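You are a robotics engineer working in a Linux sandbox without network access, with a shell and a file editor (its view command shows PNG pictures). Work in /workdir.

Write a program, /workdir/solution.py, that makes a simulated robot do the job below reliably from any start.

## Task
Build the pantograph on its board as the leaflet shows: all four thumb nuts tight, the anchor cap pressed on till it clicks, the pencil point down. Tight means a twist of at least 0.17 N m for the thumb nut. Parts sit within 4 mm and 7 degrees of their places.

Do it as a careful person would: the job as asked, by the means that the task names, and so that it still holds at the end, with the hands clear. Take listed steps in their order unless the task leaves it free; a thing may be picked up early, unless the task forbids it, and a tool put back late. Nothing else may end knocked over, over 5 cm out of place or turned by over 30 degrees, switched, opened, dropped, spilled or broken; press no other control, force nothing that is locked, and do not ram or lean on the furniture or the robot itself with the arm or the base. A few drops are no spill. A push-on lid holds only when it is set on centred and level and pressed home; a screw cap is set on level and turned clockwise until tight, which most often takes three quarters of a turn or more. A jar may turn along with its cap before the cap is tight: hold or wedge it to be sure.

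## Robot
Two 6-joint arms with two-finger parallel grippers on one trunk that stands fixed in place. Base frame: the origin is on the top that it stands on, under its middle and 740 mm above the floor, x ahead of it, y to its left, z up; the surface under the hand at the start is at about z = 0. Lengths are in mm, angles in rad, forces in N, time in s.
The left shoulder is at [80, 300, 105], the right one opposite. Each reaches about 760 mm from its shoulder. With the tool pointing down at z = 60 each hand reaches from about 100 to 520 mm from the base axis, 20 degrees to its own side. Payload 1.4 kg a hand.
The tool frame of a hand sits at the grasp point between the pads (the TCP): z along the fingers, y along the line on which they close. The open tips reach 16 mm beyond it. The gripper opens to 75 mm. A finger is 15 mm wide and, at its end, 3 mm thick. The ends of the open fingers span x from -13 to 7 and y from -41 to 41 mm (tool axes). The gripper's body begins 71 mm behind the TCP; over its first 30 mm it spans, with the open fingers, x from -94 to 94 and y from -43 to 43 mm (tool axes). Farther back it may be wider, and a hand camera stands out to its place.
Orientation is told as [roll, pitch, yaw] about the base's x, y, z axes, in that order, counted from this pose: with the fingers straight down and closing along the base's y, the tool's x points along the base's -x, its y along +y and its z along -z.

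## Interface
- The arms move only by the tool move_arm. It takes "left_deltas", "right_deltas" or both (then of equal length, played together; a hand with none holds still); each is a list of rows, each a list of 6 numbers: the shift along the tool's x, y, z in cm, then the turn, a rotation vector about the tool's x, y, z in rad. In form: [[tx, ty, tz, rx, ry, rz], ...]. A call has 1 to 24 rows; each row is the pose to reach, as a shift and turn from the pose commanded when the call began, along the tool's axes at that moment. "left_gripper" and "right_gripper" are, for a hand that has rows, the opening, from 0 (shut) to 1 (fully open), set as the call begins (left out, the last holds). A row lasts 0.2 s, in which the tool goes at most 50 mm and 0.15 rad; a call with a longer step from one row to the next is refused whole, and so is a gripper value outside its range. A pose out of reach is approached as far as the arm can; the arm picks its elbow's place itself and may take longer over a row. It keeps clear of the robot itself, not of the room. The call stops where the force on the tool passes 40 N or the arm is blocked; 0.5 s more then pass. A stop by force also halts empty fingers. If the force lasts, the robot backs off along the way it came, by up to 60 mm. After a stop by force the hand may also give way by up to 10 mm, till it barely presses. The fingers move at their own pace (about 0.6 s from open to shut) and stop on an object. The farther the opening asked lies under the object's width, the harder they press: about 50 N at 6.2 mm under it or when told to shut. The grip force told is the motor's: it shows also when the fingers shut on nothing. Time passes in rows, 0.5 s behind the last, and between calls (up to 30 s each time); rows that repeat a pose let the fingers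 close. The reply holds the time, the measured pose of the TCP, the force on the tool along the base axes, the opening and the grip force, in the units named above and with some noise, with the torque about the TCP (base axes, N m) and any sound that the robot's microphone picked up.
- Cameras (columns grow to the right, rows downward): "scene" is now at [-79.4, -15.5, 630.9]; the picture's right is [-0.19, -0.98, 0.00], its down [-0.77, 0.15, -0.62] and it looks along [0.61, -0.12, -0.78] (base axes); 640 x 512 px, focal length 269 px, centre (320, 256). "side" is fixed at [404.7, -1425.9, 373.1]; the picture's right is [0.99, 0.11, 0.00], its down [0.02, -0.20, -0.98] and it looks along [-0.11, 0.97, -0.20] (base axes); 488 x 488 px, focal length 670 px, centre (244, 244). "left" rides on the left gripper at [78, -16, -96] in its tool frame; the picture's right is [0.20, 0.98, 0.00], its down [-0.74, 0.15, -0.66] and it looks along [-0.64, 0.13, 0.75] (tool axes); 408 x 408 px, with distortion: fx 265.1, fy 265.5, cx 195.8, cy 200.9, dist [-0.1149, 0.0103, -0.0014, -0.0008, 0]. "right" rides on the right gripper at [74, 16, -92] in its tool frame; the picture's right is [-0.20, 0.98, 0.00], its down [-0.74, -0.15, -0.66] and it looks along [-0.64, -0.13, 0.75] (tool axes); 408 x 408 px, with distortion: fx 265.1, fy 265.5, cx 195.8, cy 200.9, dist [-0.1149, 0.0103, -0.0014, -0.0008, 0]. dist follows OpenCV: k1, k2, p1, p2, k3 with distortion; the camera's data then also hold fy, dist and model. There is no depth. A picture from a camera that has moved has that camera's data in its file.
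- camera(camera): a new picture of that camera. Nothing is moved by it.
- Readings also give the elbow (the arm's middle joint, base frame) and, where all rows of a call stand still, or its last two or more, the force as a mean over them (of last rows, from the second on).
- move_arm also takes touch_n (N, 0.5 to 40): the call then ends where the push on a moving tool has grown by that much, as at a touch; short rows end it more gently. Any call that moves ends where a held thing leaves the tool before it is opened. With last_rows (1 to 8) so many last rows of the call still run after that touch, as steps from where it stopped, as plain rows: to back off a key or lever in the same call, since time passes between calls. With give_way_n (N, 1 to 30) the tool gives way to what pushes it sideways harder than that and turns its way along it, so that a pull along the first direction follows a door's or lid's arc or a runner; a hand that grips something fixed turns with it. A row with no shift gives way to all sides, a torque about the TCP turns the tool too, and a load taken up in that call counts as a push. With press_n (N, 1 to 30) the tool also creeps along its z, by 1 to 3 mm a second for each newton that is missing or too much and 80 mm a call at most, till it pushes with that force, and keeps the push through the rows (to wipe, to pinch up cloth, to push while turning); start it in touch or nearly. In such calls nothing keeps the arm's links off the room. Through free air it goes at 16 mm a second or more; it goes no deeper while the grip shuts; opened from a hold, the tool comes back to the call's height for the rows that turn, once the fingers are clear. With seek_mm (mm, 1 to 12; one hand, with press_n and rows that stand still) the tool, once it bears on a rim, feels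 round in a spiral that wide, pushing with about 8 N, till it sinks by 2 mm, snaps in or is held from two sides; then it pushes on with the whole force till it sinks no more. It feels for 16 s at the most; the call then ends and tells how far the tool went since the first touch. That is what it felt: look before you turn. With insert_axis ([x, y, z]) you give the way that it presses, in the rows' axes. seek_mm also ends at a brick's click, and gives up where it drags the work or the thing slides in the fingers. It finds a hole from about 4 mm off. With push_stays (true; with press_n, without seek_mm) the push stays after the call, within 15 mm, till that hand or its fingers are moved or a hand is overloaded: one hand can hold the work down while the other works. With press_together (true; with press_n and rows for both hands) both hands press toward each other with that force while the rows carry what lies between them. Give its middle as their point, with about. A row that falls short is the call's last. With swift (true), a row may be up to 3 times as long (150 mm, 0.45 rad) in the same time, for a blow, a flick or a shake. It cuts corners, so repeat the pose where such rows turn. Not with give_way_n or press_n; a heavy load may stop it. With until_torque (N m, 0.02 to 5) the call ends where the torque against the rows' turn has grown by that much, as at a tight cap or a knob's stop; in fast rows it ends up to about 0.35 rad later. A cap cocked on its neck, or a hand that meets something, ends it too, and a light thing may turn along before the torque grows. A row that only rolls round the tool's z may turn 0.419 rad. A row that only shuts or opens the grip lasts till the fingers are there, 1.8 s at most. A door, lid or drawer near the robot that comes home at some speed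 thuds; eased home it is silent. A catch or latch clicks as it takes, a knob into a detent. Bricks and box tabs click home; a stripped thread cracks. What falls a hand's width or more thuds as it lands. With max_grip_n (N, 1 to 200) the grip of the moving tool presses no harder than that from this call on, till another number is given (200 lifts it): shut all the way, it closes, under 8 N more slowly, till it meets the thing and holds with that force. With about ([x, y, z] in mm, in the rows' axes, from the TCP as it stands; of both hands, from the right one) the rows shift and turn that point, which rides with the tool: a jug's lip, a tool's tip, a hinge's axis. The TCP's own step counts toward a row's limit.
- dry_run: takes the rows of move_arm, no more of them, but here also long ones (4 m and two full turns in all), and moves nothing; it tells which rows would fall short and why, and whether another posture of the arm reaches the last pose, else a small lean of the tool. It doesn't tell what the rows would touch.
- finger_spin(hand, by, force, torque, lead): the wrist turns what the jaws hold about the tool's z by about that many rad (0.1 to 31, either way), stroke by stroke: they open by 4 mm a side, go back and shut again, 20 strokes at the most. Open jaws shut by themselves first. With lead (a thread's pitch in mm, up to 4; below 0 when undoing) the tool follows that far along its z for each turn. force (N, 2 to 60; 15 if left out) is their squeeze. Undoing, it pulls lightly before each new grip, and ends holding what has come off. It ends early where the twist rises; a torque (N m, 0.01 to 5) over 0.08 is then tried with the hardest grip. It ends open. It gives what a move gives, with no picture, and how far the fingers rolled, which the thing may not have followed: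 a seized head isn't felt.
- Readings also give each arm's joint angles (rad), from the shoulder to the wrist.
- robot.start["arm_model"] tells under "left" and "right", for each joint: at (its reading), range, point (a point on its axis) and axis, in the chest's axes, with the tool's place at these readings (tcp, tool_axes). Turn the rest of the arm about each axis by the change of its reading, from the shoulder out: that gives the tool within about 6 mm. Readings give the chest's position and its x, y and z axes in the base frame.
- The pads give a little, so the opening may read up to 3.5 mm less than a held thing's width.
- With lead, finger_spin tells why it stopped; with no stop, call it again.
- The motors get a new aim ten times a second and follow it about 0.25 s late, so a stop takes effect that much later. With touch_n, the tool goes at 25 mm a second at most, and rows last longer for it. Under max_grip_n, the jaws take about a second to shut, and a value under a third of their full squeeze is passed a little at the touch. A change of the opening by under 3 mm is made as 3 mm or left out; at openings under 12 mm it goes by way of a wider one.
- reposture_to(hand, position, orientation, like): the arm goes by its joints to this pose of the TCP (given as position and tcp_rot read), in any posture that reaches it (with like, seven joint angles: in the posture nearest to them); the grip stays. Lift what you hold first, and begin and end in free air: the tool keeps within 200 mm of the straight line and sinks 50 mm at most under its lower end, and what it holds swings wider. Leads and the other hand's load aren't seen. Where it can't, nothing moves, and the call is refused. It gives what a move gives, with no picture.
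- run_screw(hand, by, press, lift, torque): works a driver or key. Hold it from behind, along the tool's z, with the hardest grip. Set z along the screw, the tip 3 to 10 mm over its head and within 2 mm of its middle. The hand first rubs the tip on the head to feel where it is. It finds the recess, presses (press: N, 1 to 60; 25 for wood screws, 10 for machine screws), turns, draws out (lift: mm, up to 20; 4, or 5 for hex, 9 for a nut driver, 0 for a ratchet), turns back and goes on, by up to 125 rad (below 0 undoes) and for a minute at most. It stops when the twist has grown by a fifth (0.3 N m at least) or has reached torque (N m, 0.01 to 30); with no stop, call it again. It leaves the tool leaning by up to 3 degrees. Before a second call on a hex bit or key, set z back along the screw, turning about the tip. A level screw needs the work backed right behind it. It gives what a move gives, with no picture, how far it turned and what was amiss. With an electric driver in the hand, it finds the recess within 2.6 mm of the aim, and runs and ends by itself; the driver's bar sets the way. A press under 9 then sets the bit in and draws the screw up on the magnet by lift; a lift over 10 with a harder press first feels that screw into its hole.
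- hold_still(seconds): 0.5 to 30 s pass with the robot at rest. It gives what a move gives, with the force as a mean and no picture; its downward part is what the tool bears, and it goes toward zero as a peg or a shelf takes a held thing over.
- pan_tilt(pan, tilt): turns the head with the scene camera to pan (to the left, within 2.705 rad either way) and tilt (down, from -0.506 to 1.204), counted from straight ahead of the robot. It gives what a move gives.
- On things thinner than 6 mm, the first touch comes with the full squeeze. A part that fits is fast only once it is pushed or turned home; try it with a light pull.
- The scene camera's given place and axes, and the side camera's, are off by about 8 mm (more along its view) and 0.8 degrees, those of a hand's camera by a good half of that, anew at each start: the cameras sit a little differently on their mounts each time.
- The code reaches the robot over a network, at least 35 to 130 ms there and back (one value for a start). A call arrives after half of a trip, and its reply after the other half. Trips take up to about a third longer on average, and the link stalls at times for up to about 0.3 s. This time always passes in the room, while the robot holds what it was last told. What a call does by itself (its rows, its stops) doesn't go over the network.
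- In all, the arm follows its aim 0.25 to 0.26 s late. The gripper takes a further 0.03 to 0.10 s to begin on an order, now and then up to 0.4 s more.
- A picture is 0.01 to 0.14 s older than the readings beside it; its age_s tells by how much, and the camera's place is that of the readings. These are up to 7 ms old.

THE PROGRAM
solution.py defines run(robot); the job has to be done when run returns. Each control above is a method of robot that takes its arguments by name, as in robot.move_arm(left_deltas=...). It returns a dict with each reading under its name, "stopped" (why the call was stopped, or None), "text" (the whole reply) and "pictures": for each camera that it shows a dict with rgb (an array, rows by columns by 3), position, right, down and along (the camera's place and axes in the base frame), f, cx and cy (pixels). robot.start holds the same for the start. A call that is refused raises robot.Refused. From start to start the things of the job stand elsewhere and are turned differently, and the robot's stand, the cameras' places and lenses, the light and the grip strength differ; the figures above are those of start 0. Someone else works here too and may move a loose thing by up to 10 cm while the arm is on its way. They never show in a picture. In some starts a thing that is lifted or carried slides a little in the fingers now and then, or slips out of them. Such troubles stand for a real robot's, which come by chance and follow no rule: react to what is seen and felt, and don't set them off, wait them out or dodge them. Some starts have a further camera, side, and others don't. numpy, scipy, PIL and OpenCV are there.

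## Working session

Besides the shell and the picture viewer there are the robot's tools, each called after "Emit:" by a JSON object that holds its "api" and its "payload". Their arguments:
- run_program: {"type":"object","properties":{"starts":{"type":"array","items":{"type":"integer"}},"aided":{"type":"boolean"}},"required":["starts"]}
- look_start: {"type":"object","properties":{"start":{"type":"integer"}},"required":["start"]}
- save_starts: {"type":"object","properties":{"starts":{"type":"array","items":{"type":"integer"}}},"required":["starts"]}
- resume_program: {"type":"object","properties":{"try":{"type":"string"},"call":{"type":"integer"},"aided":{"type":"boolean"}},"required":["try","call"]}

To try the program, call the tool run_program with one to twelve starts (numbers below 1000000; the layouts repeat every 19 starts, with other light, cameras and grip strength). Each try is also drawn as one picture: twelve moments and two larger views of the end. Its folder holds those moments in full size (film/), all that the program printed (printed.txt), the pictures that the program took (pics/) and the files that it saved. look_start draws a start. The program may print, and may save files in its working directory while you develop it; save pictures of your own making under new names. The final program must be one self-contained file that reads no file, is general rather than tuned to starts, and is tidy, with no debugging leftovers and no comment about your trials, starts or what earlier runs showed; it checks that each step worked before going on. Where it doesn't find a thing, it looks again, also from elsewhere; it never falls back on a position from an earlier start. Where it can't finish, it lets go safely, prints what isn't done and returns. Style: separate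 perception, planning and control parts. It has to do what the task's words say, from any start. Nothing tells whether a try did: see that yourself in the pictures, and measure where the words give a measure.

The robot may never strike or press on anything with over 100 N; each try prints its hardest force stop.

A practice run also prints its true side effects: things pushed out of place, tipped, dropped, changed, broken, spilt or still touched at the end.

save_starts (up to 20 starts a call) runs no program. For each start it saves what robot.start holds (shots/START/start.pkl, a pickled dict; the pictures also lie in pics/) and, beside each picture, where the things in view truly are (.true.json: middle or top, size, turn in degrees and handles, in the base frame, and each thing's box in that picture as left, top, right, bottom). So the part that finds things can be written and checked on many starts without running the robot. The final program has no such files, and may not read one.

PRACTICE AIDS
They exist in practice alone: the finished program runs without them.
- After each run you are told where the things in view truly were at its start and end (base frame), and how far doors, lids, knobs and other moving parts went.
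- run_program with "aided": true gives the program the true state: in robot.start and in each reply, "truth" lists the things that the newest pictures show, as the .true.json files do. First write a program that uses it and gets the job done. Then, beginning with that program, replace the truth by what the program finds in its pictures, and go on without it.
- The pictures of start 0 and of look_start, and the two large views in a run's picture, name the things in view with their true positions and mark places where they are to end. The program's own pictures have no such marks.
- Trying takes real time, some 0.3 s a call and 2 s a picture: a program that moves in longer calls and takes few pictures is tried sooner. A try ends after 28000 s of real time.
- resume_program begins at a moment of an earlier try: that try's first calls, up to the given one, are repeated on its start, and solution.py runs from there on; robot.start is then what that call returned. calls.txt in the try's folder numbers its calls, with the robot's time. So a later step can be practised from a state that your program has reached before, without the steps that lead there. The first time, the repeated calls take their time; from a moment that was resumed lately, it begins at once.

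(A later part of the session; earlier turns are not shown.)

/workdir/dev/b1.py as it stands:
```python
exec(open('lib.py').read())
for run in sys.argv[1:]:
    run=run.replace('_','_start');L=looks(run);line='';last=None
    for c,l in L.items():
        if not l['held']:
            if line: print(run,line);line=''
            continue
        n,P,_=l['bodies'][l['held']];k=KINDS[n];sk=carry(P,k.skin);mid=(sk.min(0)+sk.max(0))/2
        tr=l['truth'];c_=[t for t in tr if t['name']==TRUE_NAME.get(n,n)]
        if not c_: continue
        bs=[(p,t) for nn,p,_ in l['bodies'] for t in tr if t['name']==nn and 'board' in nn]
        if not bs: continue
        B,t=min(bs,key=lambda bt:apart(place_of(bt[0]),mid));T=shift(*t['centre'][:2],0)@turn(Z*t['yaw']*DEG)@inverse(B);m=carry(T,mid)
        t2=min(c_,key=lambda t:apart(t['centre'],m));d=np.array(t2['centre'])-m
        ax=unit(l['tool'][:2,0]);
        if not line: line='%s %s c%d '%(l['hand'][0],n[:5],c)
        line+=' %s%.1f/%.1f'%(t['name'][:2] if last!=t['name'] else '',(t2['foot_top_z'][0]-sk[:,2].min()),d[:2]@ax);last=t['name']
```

```bash
cd /workdir/dev && python b1.py 030_5 030_12 | cut -c1-170; ./lg 030_3 61 111 'found|line up' 200 | tail -8;  ./lg 030_3 352 580 'line up|CHECK' 230 | head -64
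```

```text
030_start5 r black c39  pi-0.2/0.1 1.0/0.8
030_start5 l black c68  -0.0/-1.6 pa1.5/-0.0 2.0/0.7 2.0/0.5 2.1/0.3 1.3/0.6
030_start5 l black c104  pi0.5/-0.4 pa0.6/1.1 2.6/-0.0 2.1/-0.1 1.5/-0.7
030_start5 r black c140  pi-0.2/0.3 pa1.6/0.2 2.1/-0.0 1.7/0.0 1.5/0.6 1.6/0.3 1.6/0.1 1.8/0.3
030_start5 r trace c180  pi-0.6/-0.0 pa0.9/-0.3 1.4/-0.0 1.6/0.2 1.9/0.1 1.4/-0.2 1.7/-0.2
030_start5 l plain c219  ba-0.1/-1.5 pa0.3/-1.0 1.0/-1.0 2.2/-1.1 1.2/-0.5 1.8/-0.9 1.2/-1.0 1.7/-1.4
030_start5 l short c256  ba0.3/-0.6 pa1.0/-0.6 1.6/-0.6 2.4/-0.2 1.8/-0.6 2.5/0.1 2.3/-0.2 2.7/-0.1
030_start5 l socke c295  ba1.1/-0.1 pa0.2/-0.3 0.2/-1.0 0.3/-1.5 0.1/-1.1 0.4/-1.2 -0.2/-1.5
030_start5 l short c329  ba0.4/-0.1 pa0.8/-0.9 0.6/-1.0 0.7/-0.8 0.8/-0.7 1.7/-0.5 2.1/-0.3 1.4/0.0 1.5/0.0
030_start12 r black c41  pi-0.0/-3.0 pa2.8/0.7 2.5/1.3 2.7/0.9 2.5/1.5 2.9/1.0 2.6/1.2
030_start12 r black c75  pi0.3/-0.1 pa1.3/0.1 1.7/0.6 1.9/0.4 1.2/0.3 1.6/-0.5
030_start12 r black c106  pi0.1/0.5 pa-0.3/-1.2 0.6/-0.8 0.4/-1.3 0.3/-1.3
030_start12 r trace c136  pi-0.1/0.1 pa2.2/0.5 2.3/0.1 1.8/-0.5
030_start12 l plain c163  ba0.5/-1.0 pa0.7/-2.0 1.2/-1.5 1.0/-1.5 1.3/-1.0 1.2/-2.2 1.1/-1.9 1.1/-1.3 1.0/-1.3 1.2/-1.8 1.4/-1.8
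030_start12 l short c209  ba1.1/0.1 pa2.6/-1.1 1.2/-0.6 1.9/-0.8 2.1/-0.4 1.2/-1.2 1.8/-1.2 1.8/-0.7 2.1/-0.5
030_start12 l socke c247  ba-0.0/-0.8 pa1.2/-3.1
030_start12 r socke c274  1.7/1.8 1.6/-1.6 2.0/-1.7 1.2/-0.7 1.3/-1.4 1.3/-1.5 1.7/-1.2 2.1/-1.3 2.2/-1.2
030_start12 l short c314  ba1.0/0.6 pa1.4/-0.2 0.7/0.1 0.1/-0.7 0.6/-0.5 1.2/-0.2 0.1/-0.3 0.2/-0.6 1.5/-0.3 0.2/-0.5 0.7/-0.2
 63.9 c26 guesses 12 1.00 S0 z13 [((0.91), 0.86)] | 0.99 S0 z13 [((0.89), 0.86)] | 0.96 S0 z13 [((0.85), 0.83)] | 0.95 S0 z18 [((0.84), 0.82)]
 70.9 c28 look 28 r: finger 76 q0.87 d0.2/1; finger 75 q0.80 d0.1/1; pivot_board 76 q0.91 d0.7/4
 70.9 c28 guesses 12 0.98 S0 z13 [((0.91), 0.86), ((0.83), 0.82)] | 0.97 S0 z13 [((0.89), 0.86), ((0.83), 0.82)] | 0.96 S0 z13 [((0.85), 0.83), ((0.85), 0.82)] | 0.95 S1 z14 [((0.83), 0.82), ((0.85), 
 70.9 c28 ADOPTED black pivot true-est [-0.2 0.4] low 13.0/13.0 tilt 0/0
 70.9 c28 PLAN black pivot cost 4.7 take 3.0 direct 4.7 left final grip [ 3.21 1.85 37.23] lean 16 q [-1.27 0.89 -0.67 -0.35 0.25 -1.98] [-0.43 0.27 0.35 -0.34 0.14 -0.52]
 102.5 c36 look 36 l: black_pivot 32 q0.85 d0.1/14; finger 77 q0.90 d0.1/1; finger 53 q0.91 d0.1/2; pivot_board 46 q0.96 d2.6/5; black_pivot 31 q0.70 d0.9/5
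 104.8 c38 look 38 l: finger 77 q0.71 d0.1/2; finger 60 q0.97 d0.1/1; pivot_board 32 q0.94 d2.4/3; !black_pivot 31 q0.45 d0.5/17
 110.1 c42 SETBACK the pivot in the left pocket the black pivot is no longer where it was
 352.2 c181 look 181 r: board 126 q0.99 d0.8/1; black_pivot 28 q0.85 d0.2/1; black_pivot 18 q0.80 d0.2/4; tracer_pivot 20 q0.69 d0.6/36
 352.2 c181 SEATED tracer pivot [ -0.46 0.19 -0.01 3.16 -3.35 -26.53] true-est [-0.1 -0.2] low 11.0/11.1 tilt 0/0
 352.2 c181 DONE the pivot in the tracer pocket 0
 369.7 c187 look 187 l: bar_board 49 q0.98 d5.2/11
 373.1 c189 look 189 l: bar_board 50 q0.98 d2.8/3
 373.1 c189 guesses 2 0.10 S0 z26 [((0.0), 0.08)] | 0.03 u1 z25 [((0.05), 0.02)]
 379.1 c191 look 191 l: bar_board 51 q0.77 d2.7/5; board 13 q0.93 d1.9/1
 379.1 c191 guesses 2 0.09 S0 z26 [((0.0), 0.08), ((0.18), -0.12)] | -0.02 u5 z17 [((0.05), 0.02), ((0.02), -0.19)]
 384.6 c194 found pencil 0.30 (([ 365.6 , -183.53, 3.98]), (0.00659978267045274))
 384.6 c194 found plain long bar 0.08 (([366.15, 540.5 , 26. ]), (0.0))
 384.6 c194 look 194 s: board 145 q0.97 d0.5/0; bar_board 69 q0.57 d0.7/2; pivot_board 99 q0.85 d0.2/1
 388.7 c196 found pencil 0.30 (([ 365.39, -183.49, 3.98]), (0.006589581864253726))
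 388.7 c196 found plain long bar 0.00 False
 388.7 c196 look 196 s: board 132 q0.99 d0.1/0; bar_board 22 q0.74 d0.9/1; pivot_board 98 q0.86 d0.1/0
 393.2 c198 found plain long bar 0.00 False
 393.2 c198 look 198 s: board 143 q0.99 d0.1/1; !bar_board 68 q0.52 d0.2/0; pivot_board 79 q0.84 d0.2/0; bar_board 68 q0.64 d11.1/5
 398.8 c200 look 200 l: bar_board 48 q0.92 d3.4/5
 402.0 c202 look 202 l: bar_board 58 q0.77 d1.1/2
 402.0 c202 guesses 2 0.83 S0 z26 [((0.97), 0.57)] | 0.77 u2 z21 [((0.97), 0.58)]
 408.3 c204 look 204 l: bar_board 51 q0.98 d0.3/3
 408.3 c204 guesses 2 0.82 S0 z25 [((0.97), 0.57), ((0.85), 0.65)] | 0.76 u1 z24 [((0.97), 0.58), ((0.85), 0.65)]
 408.3 c204 ADOPTED plain long bar true-est [165.5 58. ] low 26.0/25.6 tilt 0/0
 408.3 c204 PLAN plain long bar cost 1.1 take 0.7 direct 1.1 left final grip [-18. 0. 14.] lean -0 q [ 0.99 -0. 0.59 -0.59 -0.01 0.68] [-0.25 -0.03 0.61 -0.58 -0.03 -0.45]
 411.1 c206 look 206 l: plain_long_bar 32 q0.85 d0.4/4; bar_board 50 q0.96 d0.4/0; plain_long_bar 40 q0.78 d0.7/10
 413.2 c208 look 208 l: bar_board 35 q0.93 d0.9/2; plain_long_bar 39 q0.80 d0.5/7
 415.5 c210 look 210 l: bar_board 26 q0.92 d0.1/1; plain_long_bar 23 q0.67 d0.1/0
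 415.5 c211 look 211 l: bar_board 26 q0.92 d0.0/0; plain_long_bar 23 q0.67 d0.1/0
 415.5 c211 before grip true-est [165.6 58.2] low 26.0/25.4 tilt 0/0
 417.9 c213 gripped 0.0 46.4
 419.1 c214 SETBACK the plain long bar from the anchor to the top place the grip has missed
 424.2 c218 look 218 l: bar_board 63 q0.97 d0.5/1
 424.2 c218 guesses 2 0.06 u0 z26 [((0.08), 0.04)] | -0.10 S0 z26 [((0.08), -0.4)]
 429.6 c220 look 220 l: bar_board 49 q0.88 d1.2/3
 429.6 c220 guesses 2 0.02 u9 z7 [((0.08), 0.04), ((0.01), -0.03)] | -0.01 S0 z24 [((0.08), -0.4), ((0.16), -0.13)]
 435.7 c223 found pencil 0.30 (([ 364.69, -183.85, 3.98]), (0.007394253049717661))
 435.7 c223 found plain long bar 0.00 False
 435.7 c223 look 223 s: board 130 q0.97 d0.1/0; bar_board 69 q0.56 d0.3/1; pivot_board 100 q0.85 d0.1/0
 439.9 c225 found pencil 0.30 (([ 364.6 , -183.85, 3.98]), (0.007371035335568764))
 439.9 c225 found plain long bar 0.00 False
 439.9 c225 look 225 s: board 133 q0.99 d0.0/0; bar_board 22 q0.64 d0.4/1; pivot_board 99 q0.87 d0.1/0
 444.1 c227 found plain long bar 0.00 False
 444.1 c227 look 227 s: board 143 q0.99 d0.1/0; bar_board 69 q0.56 d0.2/0; pivot_board 79 q0.82 d0.2/0
 449.5 c229 look 229 l: bar_board 47 q0.94 d0.6/2
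 453.0 c231 look 231 l: bar_board 56 q0.77 d0.5/2
 453.0 c231 guesses 2 0.84 S0 z25 [((0.97), 0.59)] | 0.78 u1 z22 [((0.97), 0.59)]
 459.3 c233 look 233 l: bar_board 50 q0.98 d0.6/2
 459.3 c233 guesses 2 0.83 S0 z25 [((0.97), 0.59), ((0.85), 0.67)] | 0.77 u2 z23 [((0.97), 0.59), ((0.85), 0.67)]
 459.3 c233 ADOPTED plain long bar true-est [165.4 52.2] low 26.0/26.0 tilt 0/0
 459.3 c233 PLAN plain long bar cost 1.7 take 1.3 direct 1.7 left final grip [-18. 0. 14.] lean -0 q [ 1. 0. 0.58 -0.59 -0.01 0.73] [-0.25 -0.03 0.61 -0.58 -0.03 -0.45]
 462.1 c235 look 235 l: plain_long_bar 32 q0.85 d0.2/2; bar_board 46 q0.97 d0.7/1; plain_long_bar 36 q0.86 d0.7/7
 464.2 c237 look 237 l: bar_board 34 q0.89 d0.9/3; plain_long_bar 37 q0.84 d0.5/1
 466.5 c239 look 239 l: bar_board 25 q0.90 d0.1/1; plain_long_bar 21 q0.73 d0.3/0
 466.5 c240 look 240 l: bar_board 25 q0.91 d0.0/0; plain_long_bar 21 q0.73 d0.1/0
 466.5 c240 before grip true-est [165.5 52.5] low 26.0/25.1 tilt 0/0
 468.9 c242 gripped 0.0 46.0
 470.0 c243 SETBACK the plain long bar from the anchor to the top place the grip has missed
 475.1 c247 look 247 l: bar_board 62 q0.98 d0.2/0
 475.1 c247 guesses 2 0.29 S0 z26 [((0.55), -0.1)] | 0.16 u7 z12 [((0.35), -0.03)]
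 480.8 c249 look 249 l: bar_board 47 q0.85 d0.3/1
 480.8 c249 guesses 2 0.29 S0 z24 [((0.55), -0.1), ((0.48), -0.0)] | 0.06 u7 z12 [((0.35), -0.03), ((0.02), -0.1)]
 486.9 c252 found pencil 0.30 (([ 364.42, -183.91, 3.97]), (0.007722928767717325))
 486.9 c252 found plain long bar 0.00 False
 486.9 c252 look 252 s: board 130 q0.97 d0.0/0; bar_board 69 q0.57 d0.1/0; pivot_board 99 q0.83 d0.1/0
 490.9 c254 found pencil 0.30 (([ 364.36, -183.91, 3.97]), (0.007681259631189222))
```

```bash
cd /workdir; wc -l src/*.py; ls exp dev runs | head -120
```

```text
   157 src/a_geometry.py
   222 src/b_shapes.py
   179 src/c_world.py
   232 src/d_tracking.py
   242 src/e_finding.py
   212 src/f_bench.py
   223 src/g_planning.py
   248 src/h_control.py
   319 src/i_skills.py
   144 src/j_job.py
  2178 total
dev:
__pycache__
b1.py
b2.py
b3.py
c1.py
c2.py
c3.py
c4.py
c5.py
c6.py
c7.py
c8.py
ed.py
hooks.py
k.py
kin0.py
lg
lib.py
m1.py
m2.py
m3.py
m4.py
o.py
plot.py
s1.py
s2.py
s3.py
s4.py
s5.py
s6.py
t.py
t1.py
t2.py
t3.py
t4.py
t5.py
t6.py
t7.py
t8.py
t9.py
tri.py
v.py
v1.py
z.py

exp:
calib_data.py
common.py
e1.py
e2.py
e3.py
e4.py
e5.py
e6.py
e7.py
e8.py
f1.py
f2.py
f3.py
spin.py

runs:
002_start3
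003_start3
004_start3
005_start0
006_start0
007_start0
007_start6
008_start11
008_start13
008_start7
008_start8
009_start13
009_start7
009_start8
010_start0
011_start1
011_start17
011_start2
011_start4
011_start5
011_start9
012_start0
013_start0
013_start2
013_start5
014_start0
015_start0
016_start0
016_start19
017_start0
018_start0
019_start0
020_start0
021_start0
022_start0
023_start0
024_start0
025_start0
026_start0
027_start22
027_start25
027_start27
027_start31
027_start33
027_start34
027_start35
027_start37
028_start0
028_start17
028_start3
028_start5
029_start0
030_start12
030_start17
030_start3
030_start5
```

```bash
cd /workdir; cat src/a_geometry.py src/b_shapes.py src/c_world.py
```

```text
"""Builds the pantograph of the leaflet with two soft-jointed arms and their hand cameras.

Lengths are in mm and angles in rad. A pose is a 4x4 matrix; a twist is a shift and a rotation vector.
"""
import functools
import itertools

import cv2
import numpy as np
from scipy.optimize import lsq_linear
from scipy.spatial import ConvexHull
from scipy.spatial.transform import Rotation

# ======================================================================================================
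# Geometry
# ======================================================================================================

X, Y, Z = np.eye(3)
MRAD = 1e-3
DEG = np.pi / 180


def shift(x=0.0, y=0.0, z=0.0):
    pose = np.eye(4)
    pose[:3, 3] = x, y, z
    return pose


def turn(vector):
    pose = np.eye(4)
    pose[:3, :3] = cv2.Rodrigues(np.array(vector, float))[0]
    return pose


def pose_of(twist):
    return shift(*twist[:3]) @ turn(twist[3:])


def twist_of(pose):
    return np.r_[pose[:3, 3], Rotation.from_matrix(pose[:3, :3]).as_rotvec()]


def inverse(pose):
    back = np.eye(4)
    back[:3, :3] = pose[:3, :3].T
    back[:3, 3] = -pose[:3, 3] @ pose[:3, :3]
    return back


def carry(pose, points):
    return np.asarray(points, float) @ pose[:3, :3].T + pose[:3, 3]


def place_of(pose):
    return pose[:3, 3].copy()


def yaw_of(pose):
    return np.arctan2(pose[1, 0], pose[0, 0])


def adjoint(pose):
    """Takes a twist from the pose's own axes to those that the pose is given in."""
    rotation = pose[:3, :3]
    return np.block([[rotation, np.cross(pose[:3, 3], rotation.T).T], [np.zeros((3, 3)), rotation]])


def unit(vectors):
    return vectors / (np.linalg.norm(vectors, axis=-1, keepdims=True) + 1e-12)


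def wrap(angle, period=2 * np.pi):
    return (angle + period / 2) % period - period / 2


def tilt_of(pose):
    return np.arccos(np.clip(pose[2, 2], -1, 1))


def about(point, pose):
    """The same movement as the pose, made about this point."""
    return shift(*point) @ pose @ shift(*-np.asarray(point))


def apart(a, b):
    """The distance between two points as seen from above."""
    return np.linalg.norm((np.asarray(a)[..., :2] - np.asarray(b)[..., :2]), axis=-1)


def spread(*sigmas):
    return np.diag(np.square(np.array(sigmas, float)))


# ======================================================================================================
# Kinematics. Joints: base, shoulder, elbow, wrist pitch, wrist side, roll; at zero the upper arm is
# upright and the tool points down.
# ======================================================================================================

HANDS = ('left', 'right')
SIDE = {'left': 1, 'right': -1}
DOWN = np.diag([-1.0, 1.0, -1.0, 1.0])
JOINT_AXES = (Z, Y, Y, Y, X, Z)
LINKS = ((20, 0, 0), (0, 0, 264.05), (245, 0, 59.95), (0, 0, -73.95), (0, 0, 0), (-44, 0, -166.3))
JOINT_LOW = np.array([-2.5, -1.5, -1.536, -3.1, -1.53, -2.059])
JOINT_HIGH = np.array([2.5, 2.05, 1.483, -0.035, 1.53, 2.059])
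STRAIGHT_ELBOW = -0.9


def arm_base(hand):
    return np.array([60.0, 300.0 * SIDE[hand], 105.0])


def links(hand, joints):
    """The pose of each link at its joint, and last that of the flange."""
    pose = shift(*arm_base(hand))
    for angle, axis, link in zip(joints, JOINT_AXES, LINKS):
        pose = pose @ turn(axis * angle)
        yield pose
        pose = pose @ shift(*link)
    yield pose


def forward(hand, joints):
    """The tool's pose, and each joint's axis as a twist in the base frame (6x6)."""
    poses, screws = list(links(hand, joints)), []
    for pose, axis in zip(poses, JOINT_AXES):
        (x, y, z), (a, b, c) = pose[:3, 3], pose[:3, :3] @ axis
        screws.append((y * c - z * b, z * a - x * c, x * b - y * a, a, b, c))
    return poses[-1] @ DOWN, np.array(screws).T


def joints_for(hand, tools):
    """The joint angles for poses of the tool; beyond reach, those of the arm stretched toward it."""
    flange = tools @ DOWN
    x, y, z = np.moveaxis(flange[..., :3, 3] - flange[..., :3, :3] @ LINKS[5] - arm_base(hand), -1, 0)
    base = np.arctan2(y, x)
    cos, sin = np.cos(base)[..., None], np.sin(base)[..., None]
    ahead, across = cos * flange[..., 0, :] + sin * flange[..., 1, :], cos * flange[..., 1, :] - sin * flange[..., 0, :]
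    pitch = np.arctan2(ahead[..., 2], flange[..., 2, 2])
    out, up = np.hypot(x, y) - LINKS[0][0] - LINKS[3][2] * np.sin(pitch), z - LINKS[3][2] * np.cos(pitch)
    upper, fore, span = LINKS[1][2], np.linalg.norm(LINKS[2]), np.hypot(out, up)
    shoulder = np.arctan2(out, up) - np.arccos(np.clip((upper ** 2 + span ** 2 - fore ** 2) / (2 * upper * span), -1, 1))
    forearm = (np.arctan2(out - upper * np.sin(shoulder), up - upper * np.cos(shoulder))
               - np.arctan2(LINKS[2][0], LINKS[2][2]))
    return np.stack([base, shoulder, forearm - shoulder, pitch - forearm,
                     -np.arcsin(np.clip(across[..., 2], -1, 1)), np.arctan2(across[..., 0], across[..., 1])], -1)


def joint_margin(joints):
    """How far the joints are from their stops, and the elbow from being nearly straight."""
    return np.minimum(np.minimum(joints - JOINT_LOW, JOINT_HIGH - joints).min(-1), (joints[..., 2] - STRAIGHT_ELBOW) / 2)


def read_pose(reply, hand):
    pose = shift(*reply[hand + '_position'])
    pose[:3, :3] = Rotation.from_euler('xyz', reply[hand + '_tcp_rot']).as_matrix()
    return pose @ DOWN


# ======================================================================================================
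# What the things look like: convex solids with a colour each
# ======================================================================================================

# Lightness, redness and yellowness, as logarithms against the grey of the table.
TONES = {
    'table': (0, 0, 0), 'walnut': (0, 0.27, 0.22), 'walnut pocket': (-0.6, 0.27, 0.22), 'ring': (0, 0.72, 0.15),
    'pine': (0.3, 0.12, 0.22), 'pine pocket': (-0.1, 0.14, 0.25), 'beech': (0.25, 0.24, 0.24),
    'hole': (-0.8, 0.25, 0.3), 'brass': (-0.1, 0.22, 0.85), 'black': (-0.9, 0, 0), 'red': (-0.4, 0.85, 0.05),
    'blue': (-0.3, -0.65, -0.4), 'steel': (0, 0, 0), 'paper': (0.8, 0, 0), 'gripper': (-0.7, 0, 0),
}
MATERIALS = list(TONES)
TONE_TABLE = np.array([TONES[name] for name in MATERIALS], float)
TONE_OF_RGB = np.array([[1 / 3, 1 / 3, 1 / 3], [1, -1, 0], [0, 1, -1]])
TONE_TRUST = np.array([0.3, 1.0, 1.0])

BOARD_TOP = 18.0
POCKET_DEPTH = 7.0
HEAD_HEIGHT, PIVOT_HEIGHT = 18.0, 42.0
SEAT = BOARD_TOP - POCKET_DEPTH + HEAD_HEIGHT
BAR_PITCH, BAR_WIDTH, BAR_THICKNESS = 95.0, 22.0, 8.0
NUT_RADIUS, NUT_HEIGHT, NUT_COLLAR = 12.5, 14.0, 5.0
CAP_RADIUS, CAP_HEIGHT = 9.0, 18.0
PENCIL_RADIUS, PENCIL_LENGTH = 5.5, 80.0
ANCHOR_TOP = 46.0
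RAIL_TOP = 26.0

# The joints of the linkage on the board: x runs along its long side to the right, y away from the robot.
HALF = BAR_PITCH / np.sqrt(2)
SITES = {'left': (-HALF, 5), 'top': (0, 5 + HALF), 'right': (HALF, 5), 'tracer': (0, 5 - HALF),
         'anchor': (-2 * HALF, 5 - HALF), 'pencil': (2 * HALF, 5 - HALF)}
JOINT_SITES = ('left', 'top', 'right', 'tracer')
TRAY_POCKETS = [(x, 5) for x in (-84, -28, 28, 84)]
TRAY_PEGS = [(x, -70) for x in (-84, -28, 28, 84)] + [(-28, 76)]
TUBE_SITE, TUBE_FLOOR, TUBE_TOP = (28, 76), 4.0, 40.0


class Solid:
    """A convex solid, with points along its edges. weight tells how well its outline can be measured."""

    def __init__(self, vertices, material, step=2.0, weight=1.0, flat=False):
        self.vertices = np.array(vertices, float)
        self.material, self.weight, self.flat = MATERIALS.index(material), weight, flat
        hull = ConvexHull(self.vertices)
        self.planes = hull.equations[np.unique(hull.equations.round(3) + 0.0, axis=0, return_index=True)[1]]
        self.middle = (self.vertices.min(0) + self.vertices.max(0)) / 2
        self.radius = np.linalg.norm(self.vertices - self.middle, axis=1).max()
        rows = []
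        for face, neighbours in enumerate(hull.neighbors):
            for corner, other in enumerate(neighbours):
                first, second = hull.equations[[face, other], :3]
                if other > face and first @ second < 1 - 1e-7:
                    a, b = self.vertices[np.delete(hull.simplices[face], corner)]
                    length = np.linalg.norm(b - a)
                    count = max(1, round(length / step)) if length > 0.3 else 0
                    rows += [(a + (b - a) * (k + 0.5) / count, (b - a) / length, first, second) for k in range(count)]
        self.edges = np.array(rows)
        self.triangles = self.vertices[hull.simplices]


def skin_of(solids, step):
    """Points all over the solids, about a step apart."""
    points = []
    for a, b, c in np.vstack([solid.triangles for solid in solids]):
        count = int(max(np.linalg.norm([b - a, c - a, c - b], axis=1)) / step * 1.5) + 1
        points += [a + (b - a) * i / count + (c - a) * j / count for i in range(count + 1) for j in range(count + 1 - i)]
    points = np.array(points)[np.unique(np.round(np.array(points) / step), axis=0, return_index=True)[1]]
    return np.vstack([points] + [solid.vertices for solid in solids])


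def ring(radius, z, sides=24, at=(0, 0), phase=0.0):
    angles = phase + np.arange(sides) * 2 * np.pi / sides
    return np.c_[at[0] + radius * np.cos(angles), at[1] + radius * np.sin(angles), np.full(sides, z)]


def lathe(profile, material, sides=24, at=(0, 0), phase=0.0, **options):
    return Solid(np.vstack([ring(radius, z, sides, at, phase) for radius, z in profile]), material, **options)


def spot(radius, z, material, sides=16, at=(0, 0), phase=0.0, layer=1, **options):
    """A mark on a flat face."""
    return lathe([(radius, z - 0.03 * layer), (radius, z + 0.03 * layer)], material, sides, at, phase, flat=True,
                 **options)


def box(xs, ys, zs, material, **options):
    return Solid(list(itertools.product(xs, ys, zs)), material, **options)


def hex_pocket(at, material):
    return spot(10.1, BOARD_TOP, material, 6, at, 30 * DEG, layer=3, weight=0)


def board_solids():
    tracer, anchor = SITES['tracer'], SITES['anchor']
    return [box((-165.2, 165.2), (-105.2, 105.2), (0, BOARD_TOP), 'walnut', step=7),
            box((94.0, 160.6), (-99.5, -28.95), (BOARD_TOP - 0.1, BOARD_TOP + 0.1), 'paper', step=7, flat=True),
            spot(17.1, BOARD_TOP, 'ring', 32, tracer, step=4), spot(13.45, BOARD_TOP, 'walnut', 32, tracer, layer=2, step=4),
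            lathe([(13.3, BOARD_TOP), (13.3, 19.5), (8.5, 24)], 'brass', 24, anchor, weight=0),
            lathe([(9, 24), (9, SEAT)], 'brass', 24, anchor, weight=0),
            lathe([(2.9, SEAT), (2.9, ANCHOR_TOP - 1.5), (2, ANCHOR_TOP)], 'brass', 12, anchor, weight=0),
            *[hex_pocket(SITES[site], 'walnut pocket') for site in JOINT_SITES]]


def tray_solids():
    """The board that the small parts come on."""
    return [box((-120, 120), (-110, 110), (0, BOARD_TOP), 'pine', step=7),
            lathe([(9.5, BOARD_TOP), (9.5, TUBE_TOP)], 'pine', 12, TUBE_SITE, weight=0),
            *[lathe([(2.5, BOARD_TOP), (2.5, 24)], 'pine', 6, site, weight=0) for site in TRAY_PEGS],
            *[hex_pocket(site, 'pine pocket') for site in TRAY_POCKETS]]


def rack_solids():
    """The board that the bars come on."""
    return [box((-120, 120), (-110, 110), (0, BOARD_TOP), 'pine', step=7),
            *[box((x - 4, x + 4), (-100, 100), (BOARD_TOP, RAIL_TOP), 'pine', step=7, weight=0) for x in (-35, 35)]]


def leaflet_solids():
    """It leans back on its lower edge."""
    return [Solid([(x, y + thickness, z) for x in (-210, 210) for y, z in ((0, 0), (143, 265)) for thickness in (0, 3)],
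                  'paper', step=12)]


def stand_solids():
    """The head's mast and the arms' feet with their plates."""
    feet = [arm_base(hand)[:2] for hand in HANDS]
    return [lathe([(70, 0), (70, 60)], 'gripper', 12, (-30, 0), step=50, weight=0),
            lathe([(40, 0), (40, 400)], 'gripper', 12, (-50, 0), step=50, weight=0),
            *[lathe([(72, 0), (72, 150)], 'gripper', 12, foot, step=50, weight=0) for foot in feet],
            *[box((x - 42, x + 42), (y - 150, y + 150), (0, 6), 'gripper', step=50, weight=0) for x, y in feet]]


def pivot_solids(material):
    return [lathe([(9.15, 0.1), (9.15, HEAD_HEIGHT - 0.4)], material, 6, phase=30 * DEG),
            lathe([(2.9, HEAD_HEIGHT - 1), (2.9, PIVOT_HEIGHT - 12)], 'steel', 12, weight=0),
            lathe([(2.9, PIVOT_HEIGHT - 12), (2.9, PIVOT_HEIGHT - 1), (2.2, PIVOT_HEIGHT)], 'steel', 12, weight=0.4)]


def nut_solids():
    """A disc on a narrow collar."""
    return [lathe([(12.1, NUT_COLLAR), (12.1, NUT_HEIGHT)], 'brass', 32),
            lathe([(6, 0), (6, NUT_COLLAR)], 'brass', 16),
            spot(2.4, NUT_HEIGHT, 'hole', 12), spot(2.4, 0, 'hole', 12)]


def cap_solids():
    return [lathe([(8.7, 0), (8.7, 15), (6.2, 16.8), (2, CAP_HEIGHT)], 'blue'), spot(3.0, 0, 'hole', 12, weight=0.5)]


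def pencil_solids():
    return [lathe([(5.2, 12), (5.2, PENCIL_LENGTH - 1), (4.2, PENCIL_LENGTH)], 'black', step=3),
            lathe([(0.5, 0), (5.2, 12)], 'beech', 12, weight=0),
            lathe([(5.3, 61), (5.3, 64)], 'brass', 24, weight=0.5)]


def bar_solids(holes, socket=None):
    ends = [min(holes), max(holes) if socket is None else socket]
    solids = [Solid(np.vstack([ring(BAR_WIDTH / 2, z, 20, (x, 0), 9 * DEG) for x in ends for z in (0, BAR_THICKNESS)]),
                    'beech', step=4)]
    solids += [spot(3.7, z, 'hole', at=(x, 0)) for x in holes for z in (0, BAR_THICKNESS)]
    if socket is not None:
        solids += [lathe([(10.5, BAR_THICKNESS), (10.5, 22)], 'brass', at=(socket, 0), step=3),
                   spot(6.0, 22, 'hole', at=(socket, 0), weight=0)]
    return solids


# Four sections of a finger from its tip up, in tool axes with the jaws shut.
FINGER = np.array([[(6.5, 0, 13.85), (6.5, 2.6, 13.85), (-5.8, 0, 13.85), (-5.8, 1.5, 13.85)],
                   [(6.8, 0.66, -13.4), (6.8, 7.3, -13.4), (-33.4, 0.7, -19.05), (-33.4, 6, -19.05)],
                   [(6.9, 2.5, -45.4), (6.9, 20.6, -45.4), (-74.3, 1.55, -42.6), (-74.3, 23.2, -42.6)],
                   [(8, 2.5, -64), (8, 30, -64), (-76, 1.55, -64), (-76, 33, -64)]])


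def finger_solids(side):
    sections = FINGER * [1, side, 1]
    return [Solid(np.vstack(sections[k:k + 2]), 'gripper', step=step, weight=weight)
            for k, step, weight in ((0, 1.5, 1), (1, 3, 1), (2, 8, 0))]


def palm_solids():
    return [box((-94, 8), (-55, 55), (-100, -64), 'gripper', step=10, weight=0)]


def housing_solids():
    """The gripper's body with its camera, and the wrist, for keeping clear."""
    return [box((-94, 96), (-45, 45), (-125, -70), 'gripper', step=50, weight=0),
            box((-85, 8), (-50, 50), (-85, -62), 'gripper', step=50, weight=0),
            box((-86, -2), (-42, 42), (-250, -125), 'gripper', step=50, weight=0)]


class Kind:
    """What parts of one sort have in common. The first solid is the one that it is known by. turns is how many equal
    ways it can stand (0: round), rests are the tilts in degrees that it stays lying at, and zone tells where it is
    gripped: for a bar the places along it, else from what height to what height."""

    def __init__(self, solids, turns, width, rests, zone):
        self.solids, self.turns, self.width, self.rests, self.zone = solids, turns, width, rests, zone
        self.is_bar = width == BAR_WIDTH
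        self.middle = solids[0].middle
        self.colours = list(dict.fromkeys(MATERIALS[solid.material] for solid in solids if solid.weight == 1 and not solid.flat))
        self.skin = skin_of([solid for solid in solids if not solid.flat], 5)
        self.equals = np.array([turn(Z * 2 * np.pi * k / (turns or 24)) for k in range(turns or 24)])

    def lying(self, attitude):
        """The pose with this attitude in which the part touches the plane z = 0 with its middle over the origin."""
        x, y, _ = attitude[:3, :3] @ self.middle
        return shift(-x, -y, -(self.skin @ attitude[2, :3]).min()) @ attitude


KINDS = {
    'black pivot': Kind(pivot_solids('black'), 6, 6, (0, 90), (HEAD_HEIGHT + 2, None)),
    'tracer pivot': Kind(pivot_solids('red'), 6, 6, (0, 90), (HEAD_HEIGHT + 2, None)),
    'plain long bar': Kind(bar_solids((-95, 0, 95)), 2, BAR_WIDTH, (0,), (0, -18, 18, -55, 55, -72, 72)),
    'socket bar': Kind(bar_solids((-95, 0), 95), 1, BAR_WIDTH, (0,), (18, 0, 55, -18, -55, -70)),
    'short bar': Kind(bar_solids((-47.5, 47.5)), 2, BAR_WIDTH, (0,), (0, -15, 15)),
    'thumb nut': Kind(nut_solids(), 0, 2 * NUT_RADIUS, (0, 90, 180), (3.0, NUT_HEIGHT - 1.8)),
    'anchor cap': Kind(cap_solids(), 0, 2 * CAP_RADIUS, (0, 90), (3.5, CAP_HEIGHT - 2)),
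    'pencil': Kind(pencil_solids(), 0, 2 * PENCIL_RADIUS, (90,), (60.0, None)),
}


# ======================================================================================================
# The estimate: where everything is, and how each arm errs, in one Kalman filter
# ======================================================================================================

class Body:
    """A rigid thing. Its pose is counted from its parent: another body, an arm's model or None for the base frame."""

    def __init__(self, name, solids, parent=None, pose=None, slot=None):
        self.name, self.solids, self.parent, self.pose, self.slot = name, solids, parent, pose, slot

    @property
    def known(self):
        return self.pose is not None

    @property
    def kind(self):
        return KINDS[self.name]

    def rides_on(self, other):
        return self.parent is other or (isinstance(self.parent, Body) and self.parent.rides_on(other))


class ArmModel:
    """The true joint angles are the read ones plus an offset, a sag under the arm's weight, a play and a slack
    that is new with every move. The arm's foot is a little off, too."""
    SAG_JOINTS = (1, 2, 3, 4)
    MASSES = {1: 1.2, 2: 1.0, 3: 0.45, 5: 0.8}
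    PLAY = np.array([3.5, 1.6, 1.0, 1.2, 2.1, 1.5]) * MRAD
    MEAN = np.r_[np.array([0, 5, 0, 0, 0, 0, 0.8, 0.6, 11, 8]) * MRAD, -PLAY, np.zeros(6), 0, 0, -1.8, 0, -13 * MRAD, 0]
    SIGMA = np.r_[np.array([22, 14, 20, 30, 22, 35, 1, 3, 6, 4] + [0.6] * 6 + [0.9] * 6) * MRAD, 1.2, 1.8, 1.5, 4 * MRAD, 4 * MRAD, 0]
    SLACK, JOINT_TERMS, FOOT = slice(16, 22), slice(0, 22), slice(22, 28)

    def __init__(self, hand, slot, joints):
        self.hand, self.slot, self.joints = hand, slot, joints
        self.errors, self.play = self.MEAN.copy(), np.zeros(6)
        self.last = None, None

    def gravity(self, joints):
        """The torque of the arm's own weight on each joint, in N m."""
        screws, poses, torque = forward(self.hand, joints)[1], list(links(self.hand, joints)), np.zeros(6)
        for index, mass in self.MASSES.items():
            x, y, _ = carry(poses[index], np.array(LINKS[index]) * 0.5)
            torque[:index + 1] += mass * 9.81e-3 * np.array([0, 0, -1, -y, x, 0]) @ screws[:, :index + 1]
        return torque

    def terms(self, joints, play):
        return np.c_[np.eye(6), np.diag(self.gravity(joints))[:, self.SAG_JOINTS], np.diag(play), np.eye(6)]

    def true_joints(self, joints):
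        return joints + self.terms(joints, self.play) @ self.errors[self.JOINT_TERMS]

    def foot(self):
        base = shift(*arm_base(self.hand))
        return base @ pose_of(self.errors[self.FOOT]) @ inverse(base)

    def tool(self, joints=None):
        """Where the tool truly is when the motors read these angles, or their present ones."""
        joints = self.joints if joints is None else joints
        key = joints.tobytes(), self.play.tobytes(), self.errors.tobytes()
        if key != self.last[0]:
            self.last = key, self.foot() @ forward(self.hand, self.true_joints(joints))[0]
        return self.last[1]

    def sensitivity(self):
        screws = adjoint(self.foot()) @ forward(self.hand, self.true_joints(self.joints))[1]
        return np.c_[screws @ self.terms(self.joints, self.play), adjoint(shift(*arm_base(self.hand)))]

    def joints_to_read(self, tool):
        """What the motors read when the tool truly stands at this pose."""
        true = joints = joints_for(self.hand, inverse(self.foot()) @ tool)
        for _ in range(2):
            joints = joints + true - self.true_joints(joints)
        return joints

    def joints_roughly(self, tools):
        """The same for many poses at once, with the errors of a usual posture."""
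        usual = np.array([0, 0.5, 0.2, -0.7, 0, 0])
        return joints_for(self.hand, inverse(self.foot()) @ tools) + usual - self.true_joints(usual)


class World:
    def __init__(self):
        self.covariance = np.zeros((0, 0))
        self.bodies, self.arms = [], {}

    def reserve(self, covariance):
        start, size = len(self.covariance), len(covariance)
        self.covariance = np.pad(self.covariance, (0, size))
        self.covariance[start:, start:] = covariance
        return slice(start, start + size)

    def add_arm(self, hand, joints):
        self.arms[hand] = ArmModel(hand, self.reserve(np.diag(ArmModel.SIGMA ** 2)), joints)
        return self.arms[hand]

    def add(self, name, solids, parent=None, pose=None, covariance=np.zeros((6, 6))):
        self.bodies.append(Body(name, solids, parent, pose, self.reserve(covariance)))
        return self.bodies[-1]

    def pose(self, body):
        if body is None:
            return np.eye(4)
        return body.tool() if isinstance(body, ArmModel) else self.pose(body.parent) @ body.pose

    def sensitivity(self, body):
        """How the filter's state moves the body, as a twist in the base frame."""
        if body is None:
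            return np.zeros((6, len(self.covariance)))
        if isinstance(body, ArmModel):
            matrix = self.sensitivity(None)
            matrix[:, body.slot] = body.sensitivity()
            return matrix
        matrix = self.sensitivity(body.parent)
        matrix[:, body.slot] += adjoint(self.pose(body))
        return matrix

    def between(self, reference, body):
        """The body's pose from the reference, and how the state moves it along the body's own axes."""
        pose = self.pose(body)
        return (inverse(self.pose(reference)) @ pose,
                adjoint(inverse(pose)) @ (self.sensitivity(body) - self.sensitivity(reference)))

    def put(self, body, parent, pose, covariance):
        """Starts a body's estimate afresh."""
        body.parent, body.pose = parent, pose
        self.covariance[body.slot, :] = self.covariance[:, body.slot] = 0
        self.covariance[body.slot, body.slot] = covariance

    def hand_over(self, body, parent):
        """From now on the body moves with this parent."""
        body.pose, matrix = self.between(parent, body)
        body.parent = parent
        self.covariance[body.slot, :] = matrix @ self.covariance
        self.covariance[:, body.slot] = self.covariance @ matrix.T

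    def restate(self, body, change):
        """Takes other axes for a body that looks the same in them."""
        matrix = adjoint(inverse(change))
        body.pose = body.pose @ change
        self.covariance[body.slot, :] = matrix @ self.covariance[body.slot, :]
        self.covariance[:, body.slot] = self.covariance[:, body.slot] @ matrix.T

    def doubt(self, body, covariance):
        self.covariance[body.slot, body.slot] += covariance

    def arm_moved(self, hand, joints):
        arm = self.arms[hand]
        step = joints - arm.joints
        arm.joints, arm.play = joints, np.clip(arm.play + step / arm.PLAY, -1, 1)
        keep = np.exp(-np.abs(step).sum() - np.minimum(0.04 + np.abs(step) / 0.01, 0.25))
        index = np.arange(arm.slot.start, arm.slot.stop)[arm.SLACK]
        arm.errors[arm.SLACK] *= keep
        self.covariance[index, :] *= keep[:, None]
        self.covariance[:, index] *= keep
        self.covariance[index, index] += (1 - keep ** 2) * arm.SIGMA[arm.SLACK] ** 2

    def fuse(self, reference, body, seen, information, floor):
        """Takes in a measured pose of the body from the reference; information may lack some directions."""
        step = np.zeros(len(self.covariance))
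        for _ in range(3):
            expected, matrix = self.between(reference, body)
            cross = self.covariance @ matrix.T
            gain = cross @ np.linalg.solve(np.eye(6) + information @ (matrix @ cross + floor), information)
            change = gain @ (twist_of(inverse(expected) @ seen) + matrix @ step) - step
            self.nudge(change)
            step += change
            if np.abs(matrix @ change)[3:].max() < 0.01:
                break
        self.covariance -= gain @ cross.T
        self.covariance = (self.covariance + self.covariance.T) / 2

    def nudge(self, change):
        for arm in self.arms.values():
            arm.errors += change[arm.slot]
        for body in self.bodies:
            if body.known and change[body.slot].any():
                body.pose = body.pose @ pose_of(change[body.slot])
```

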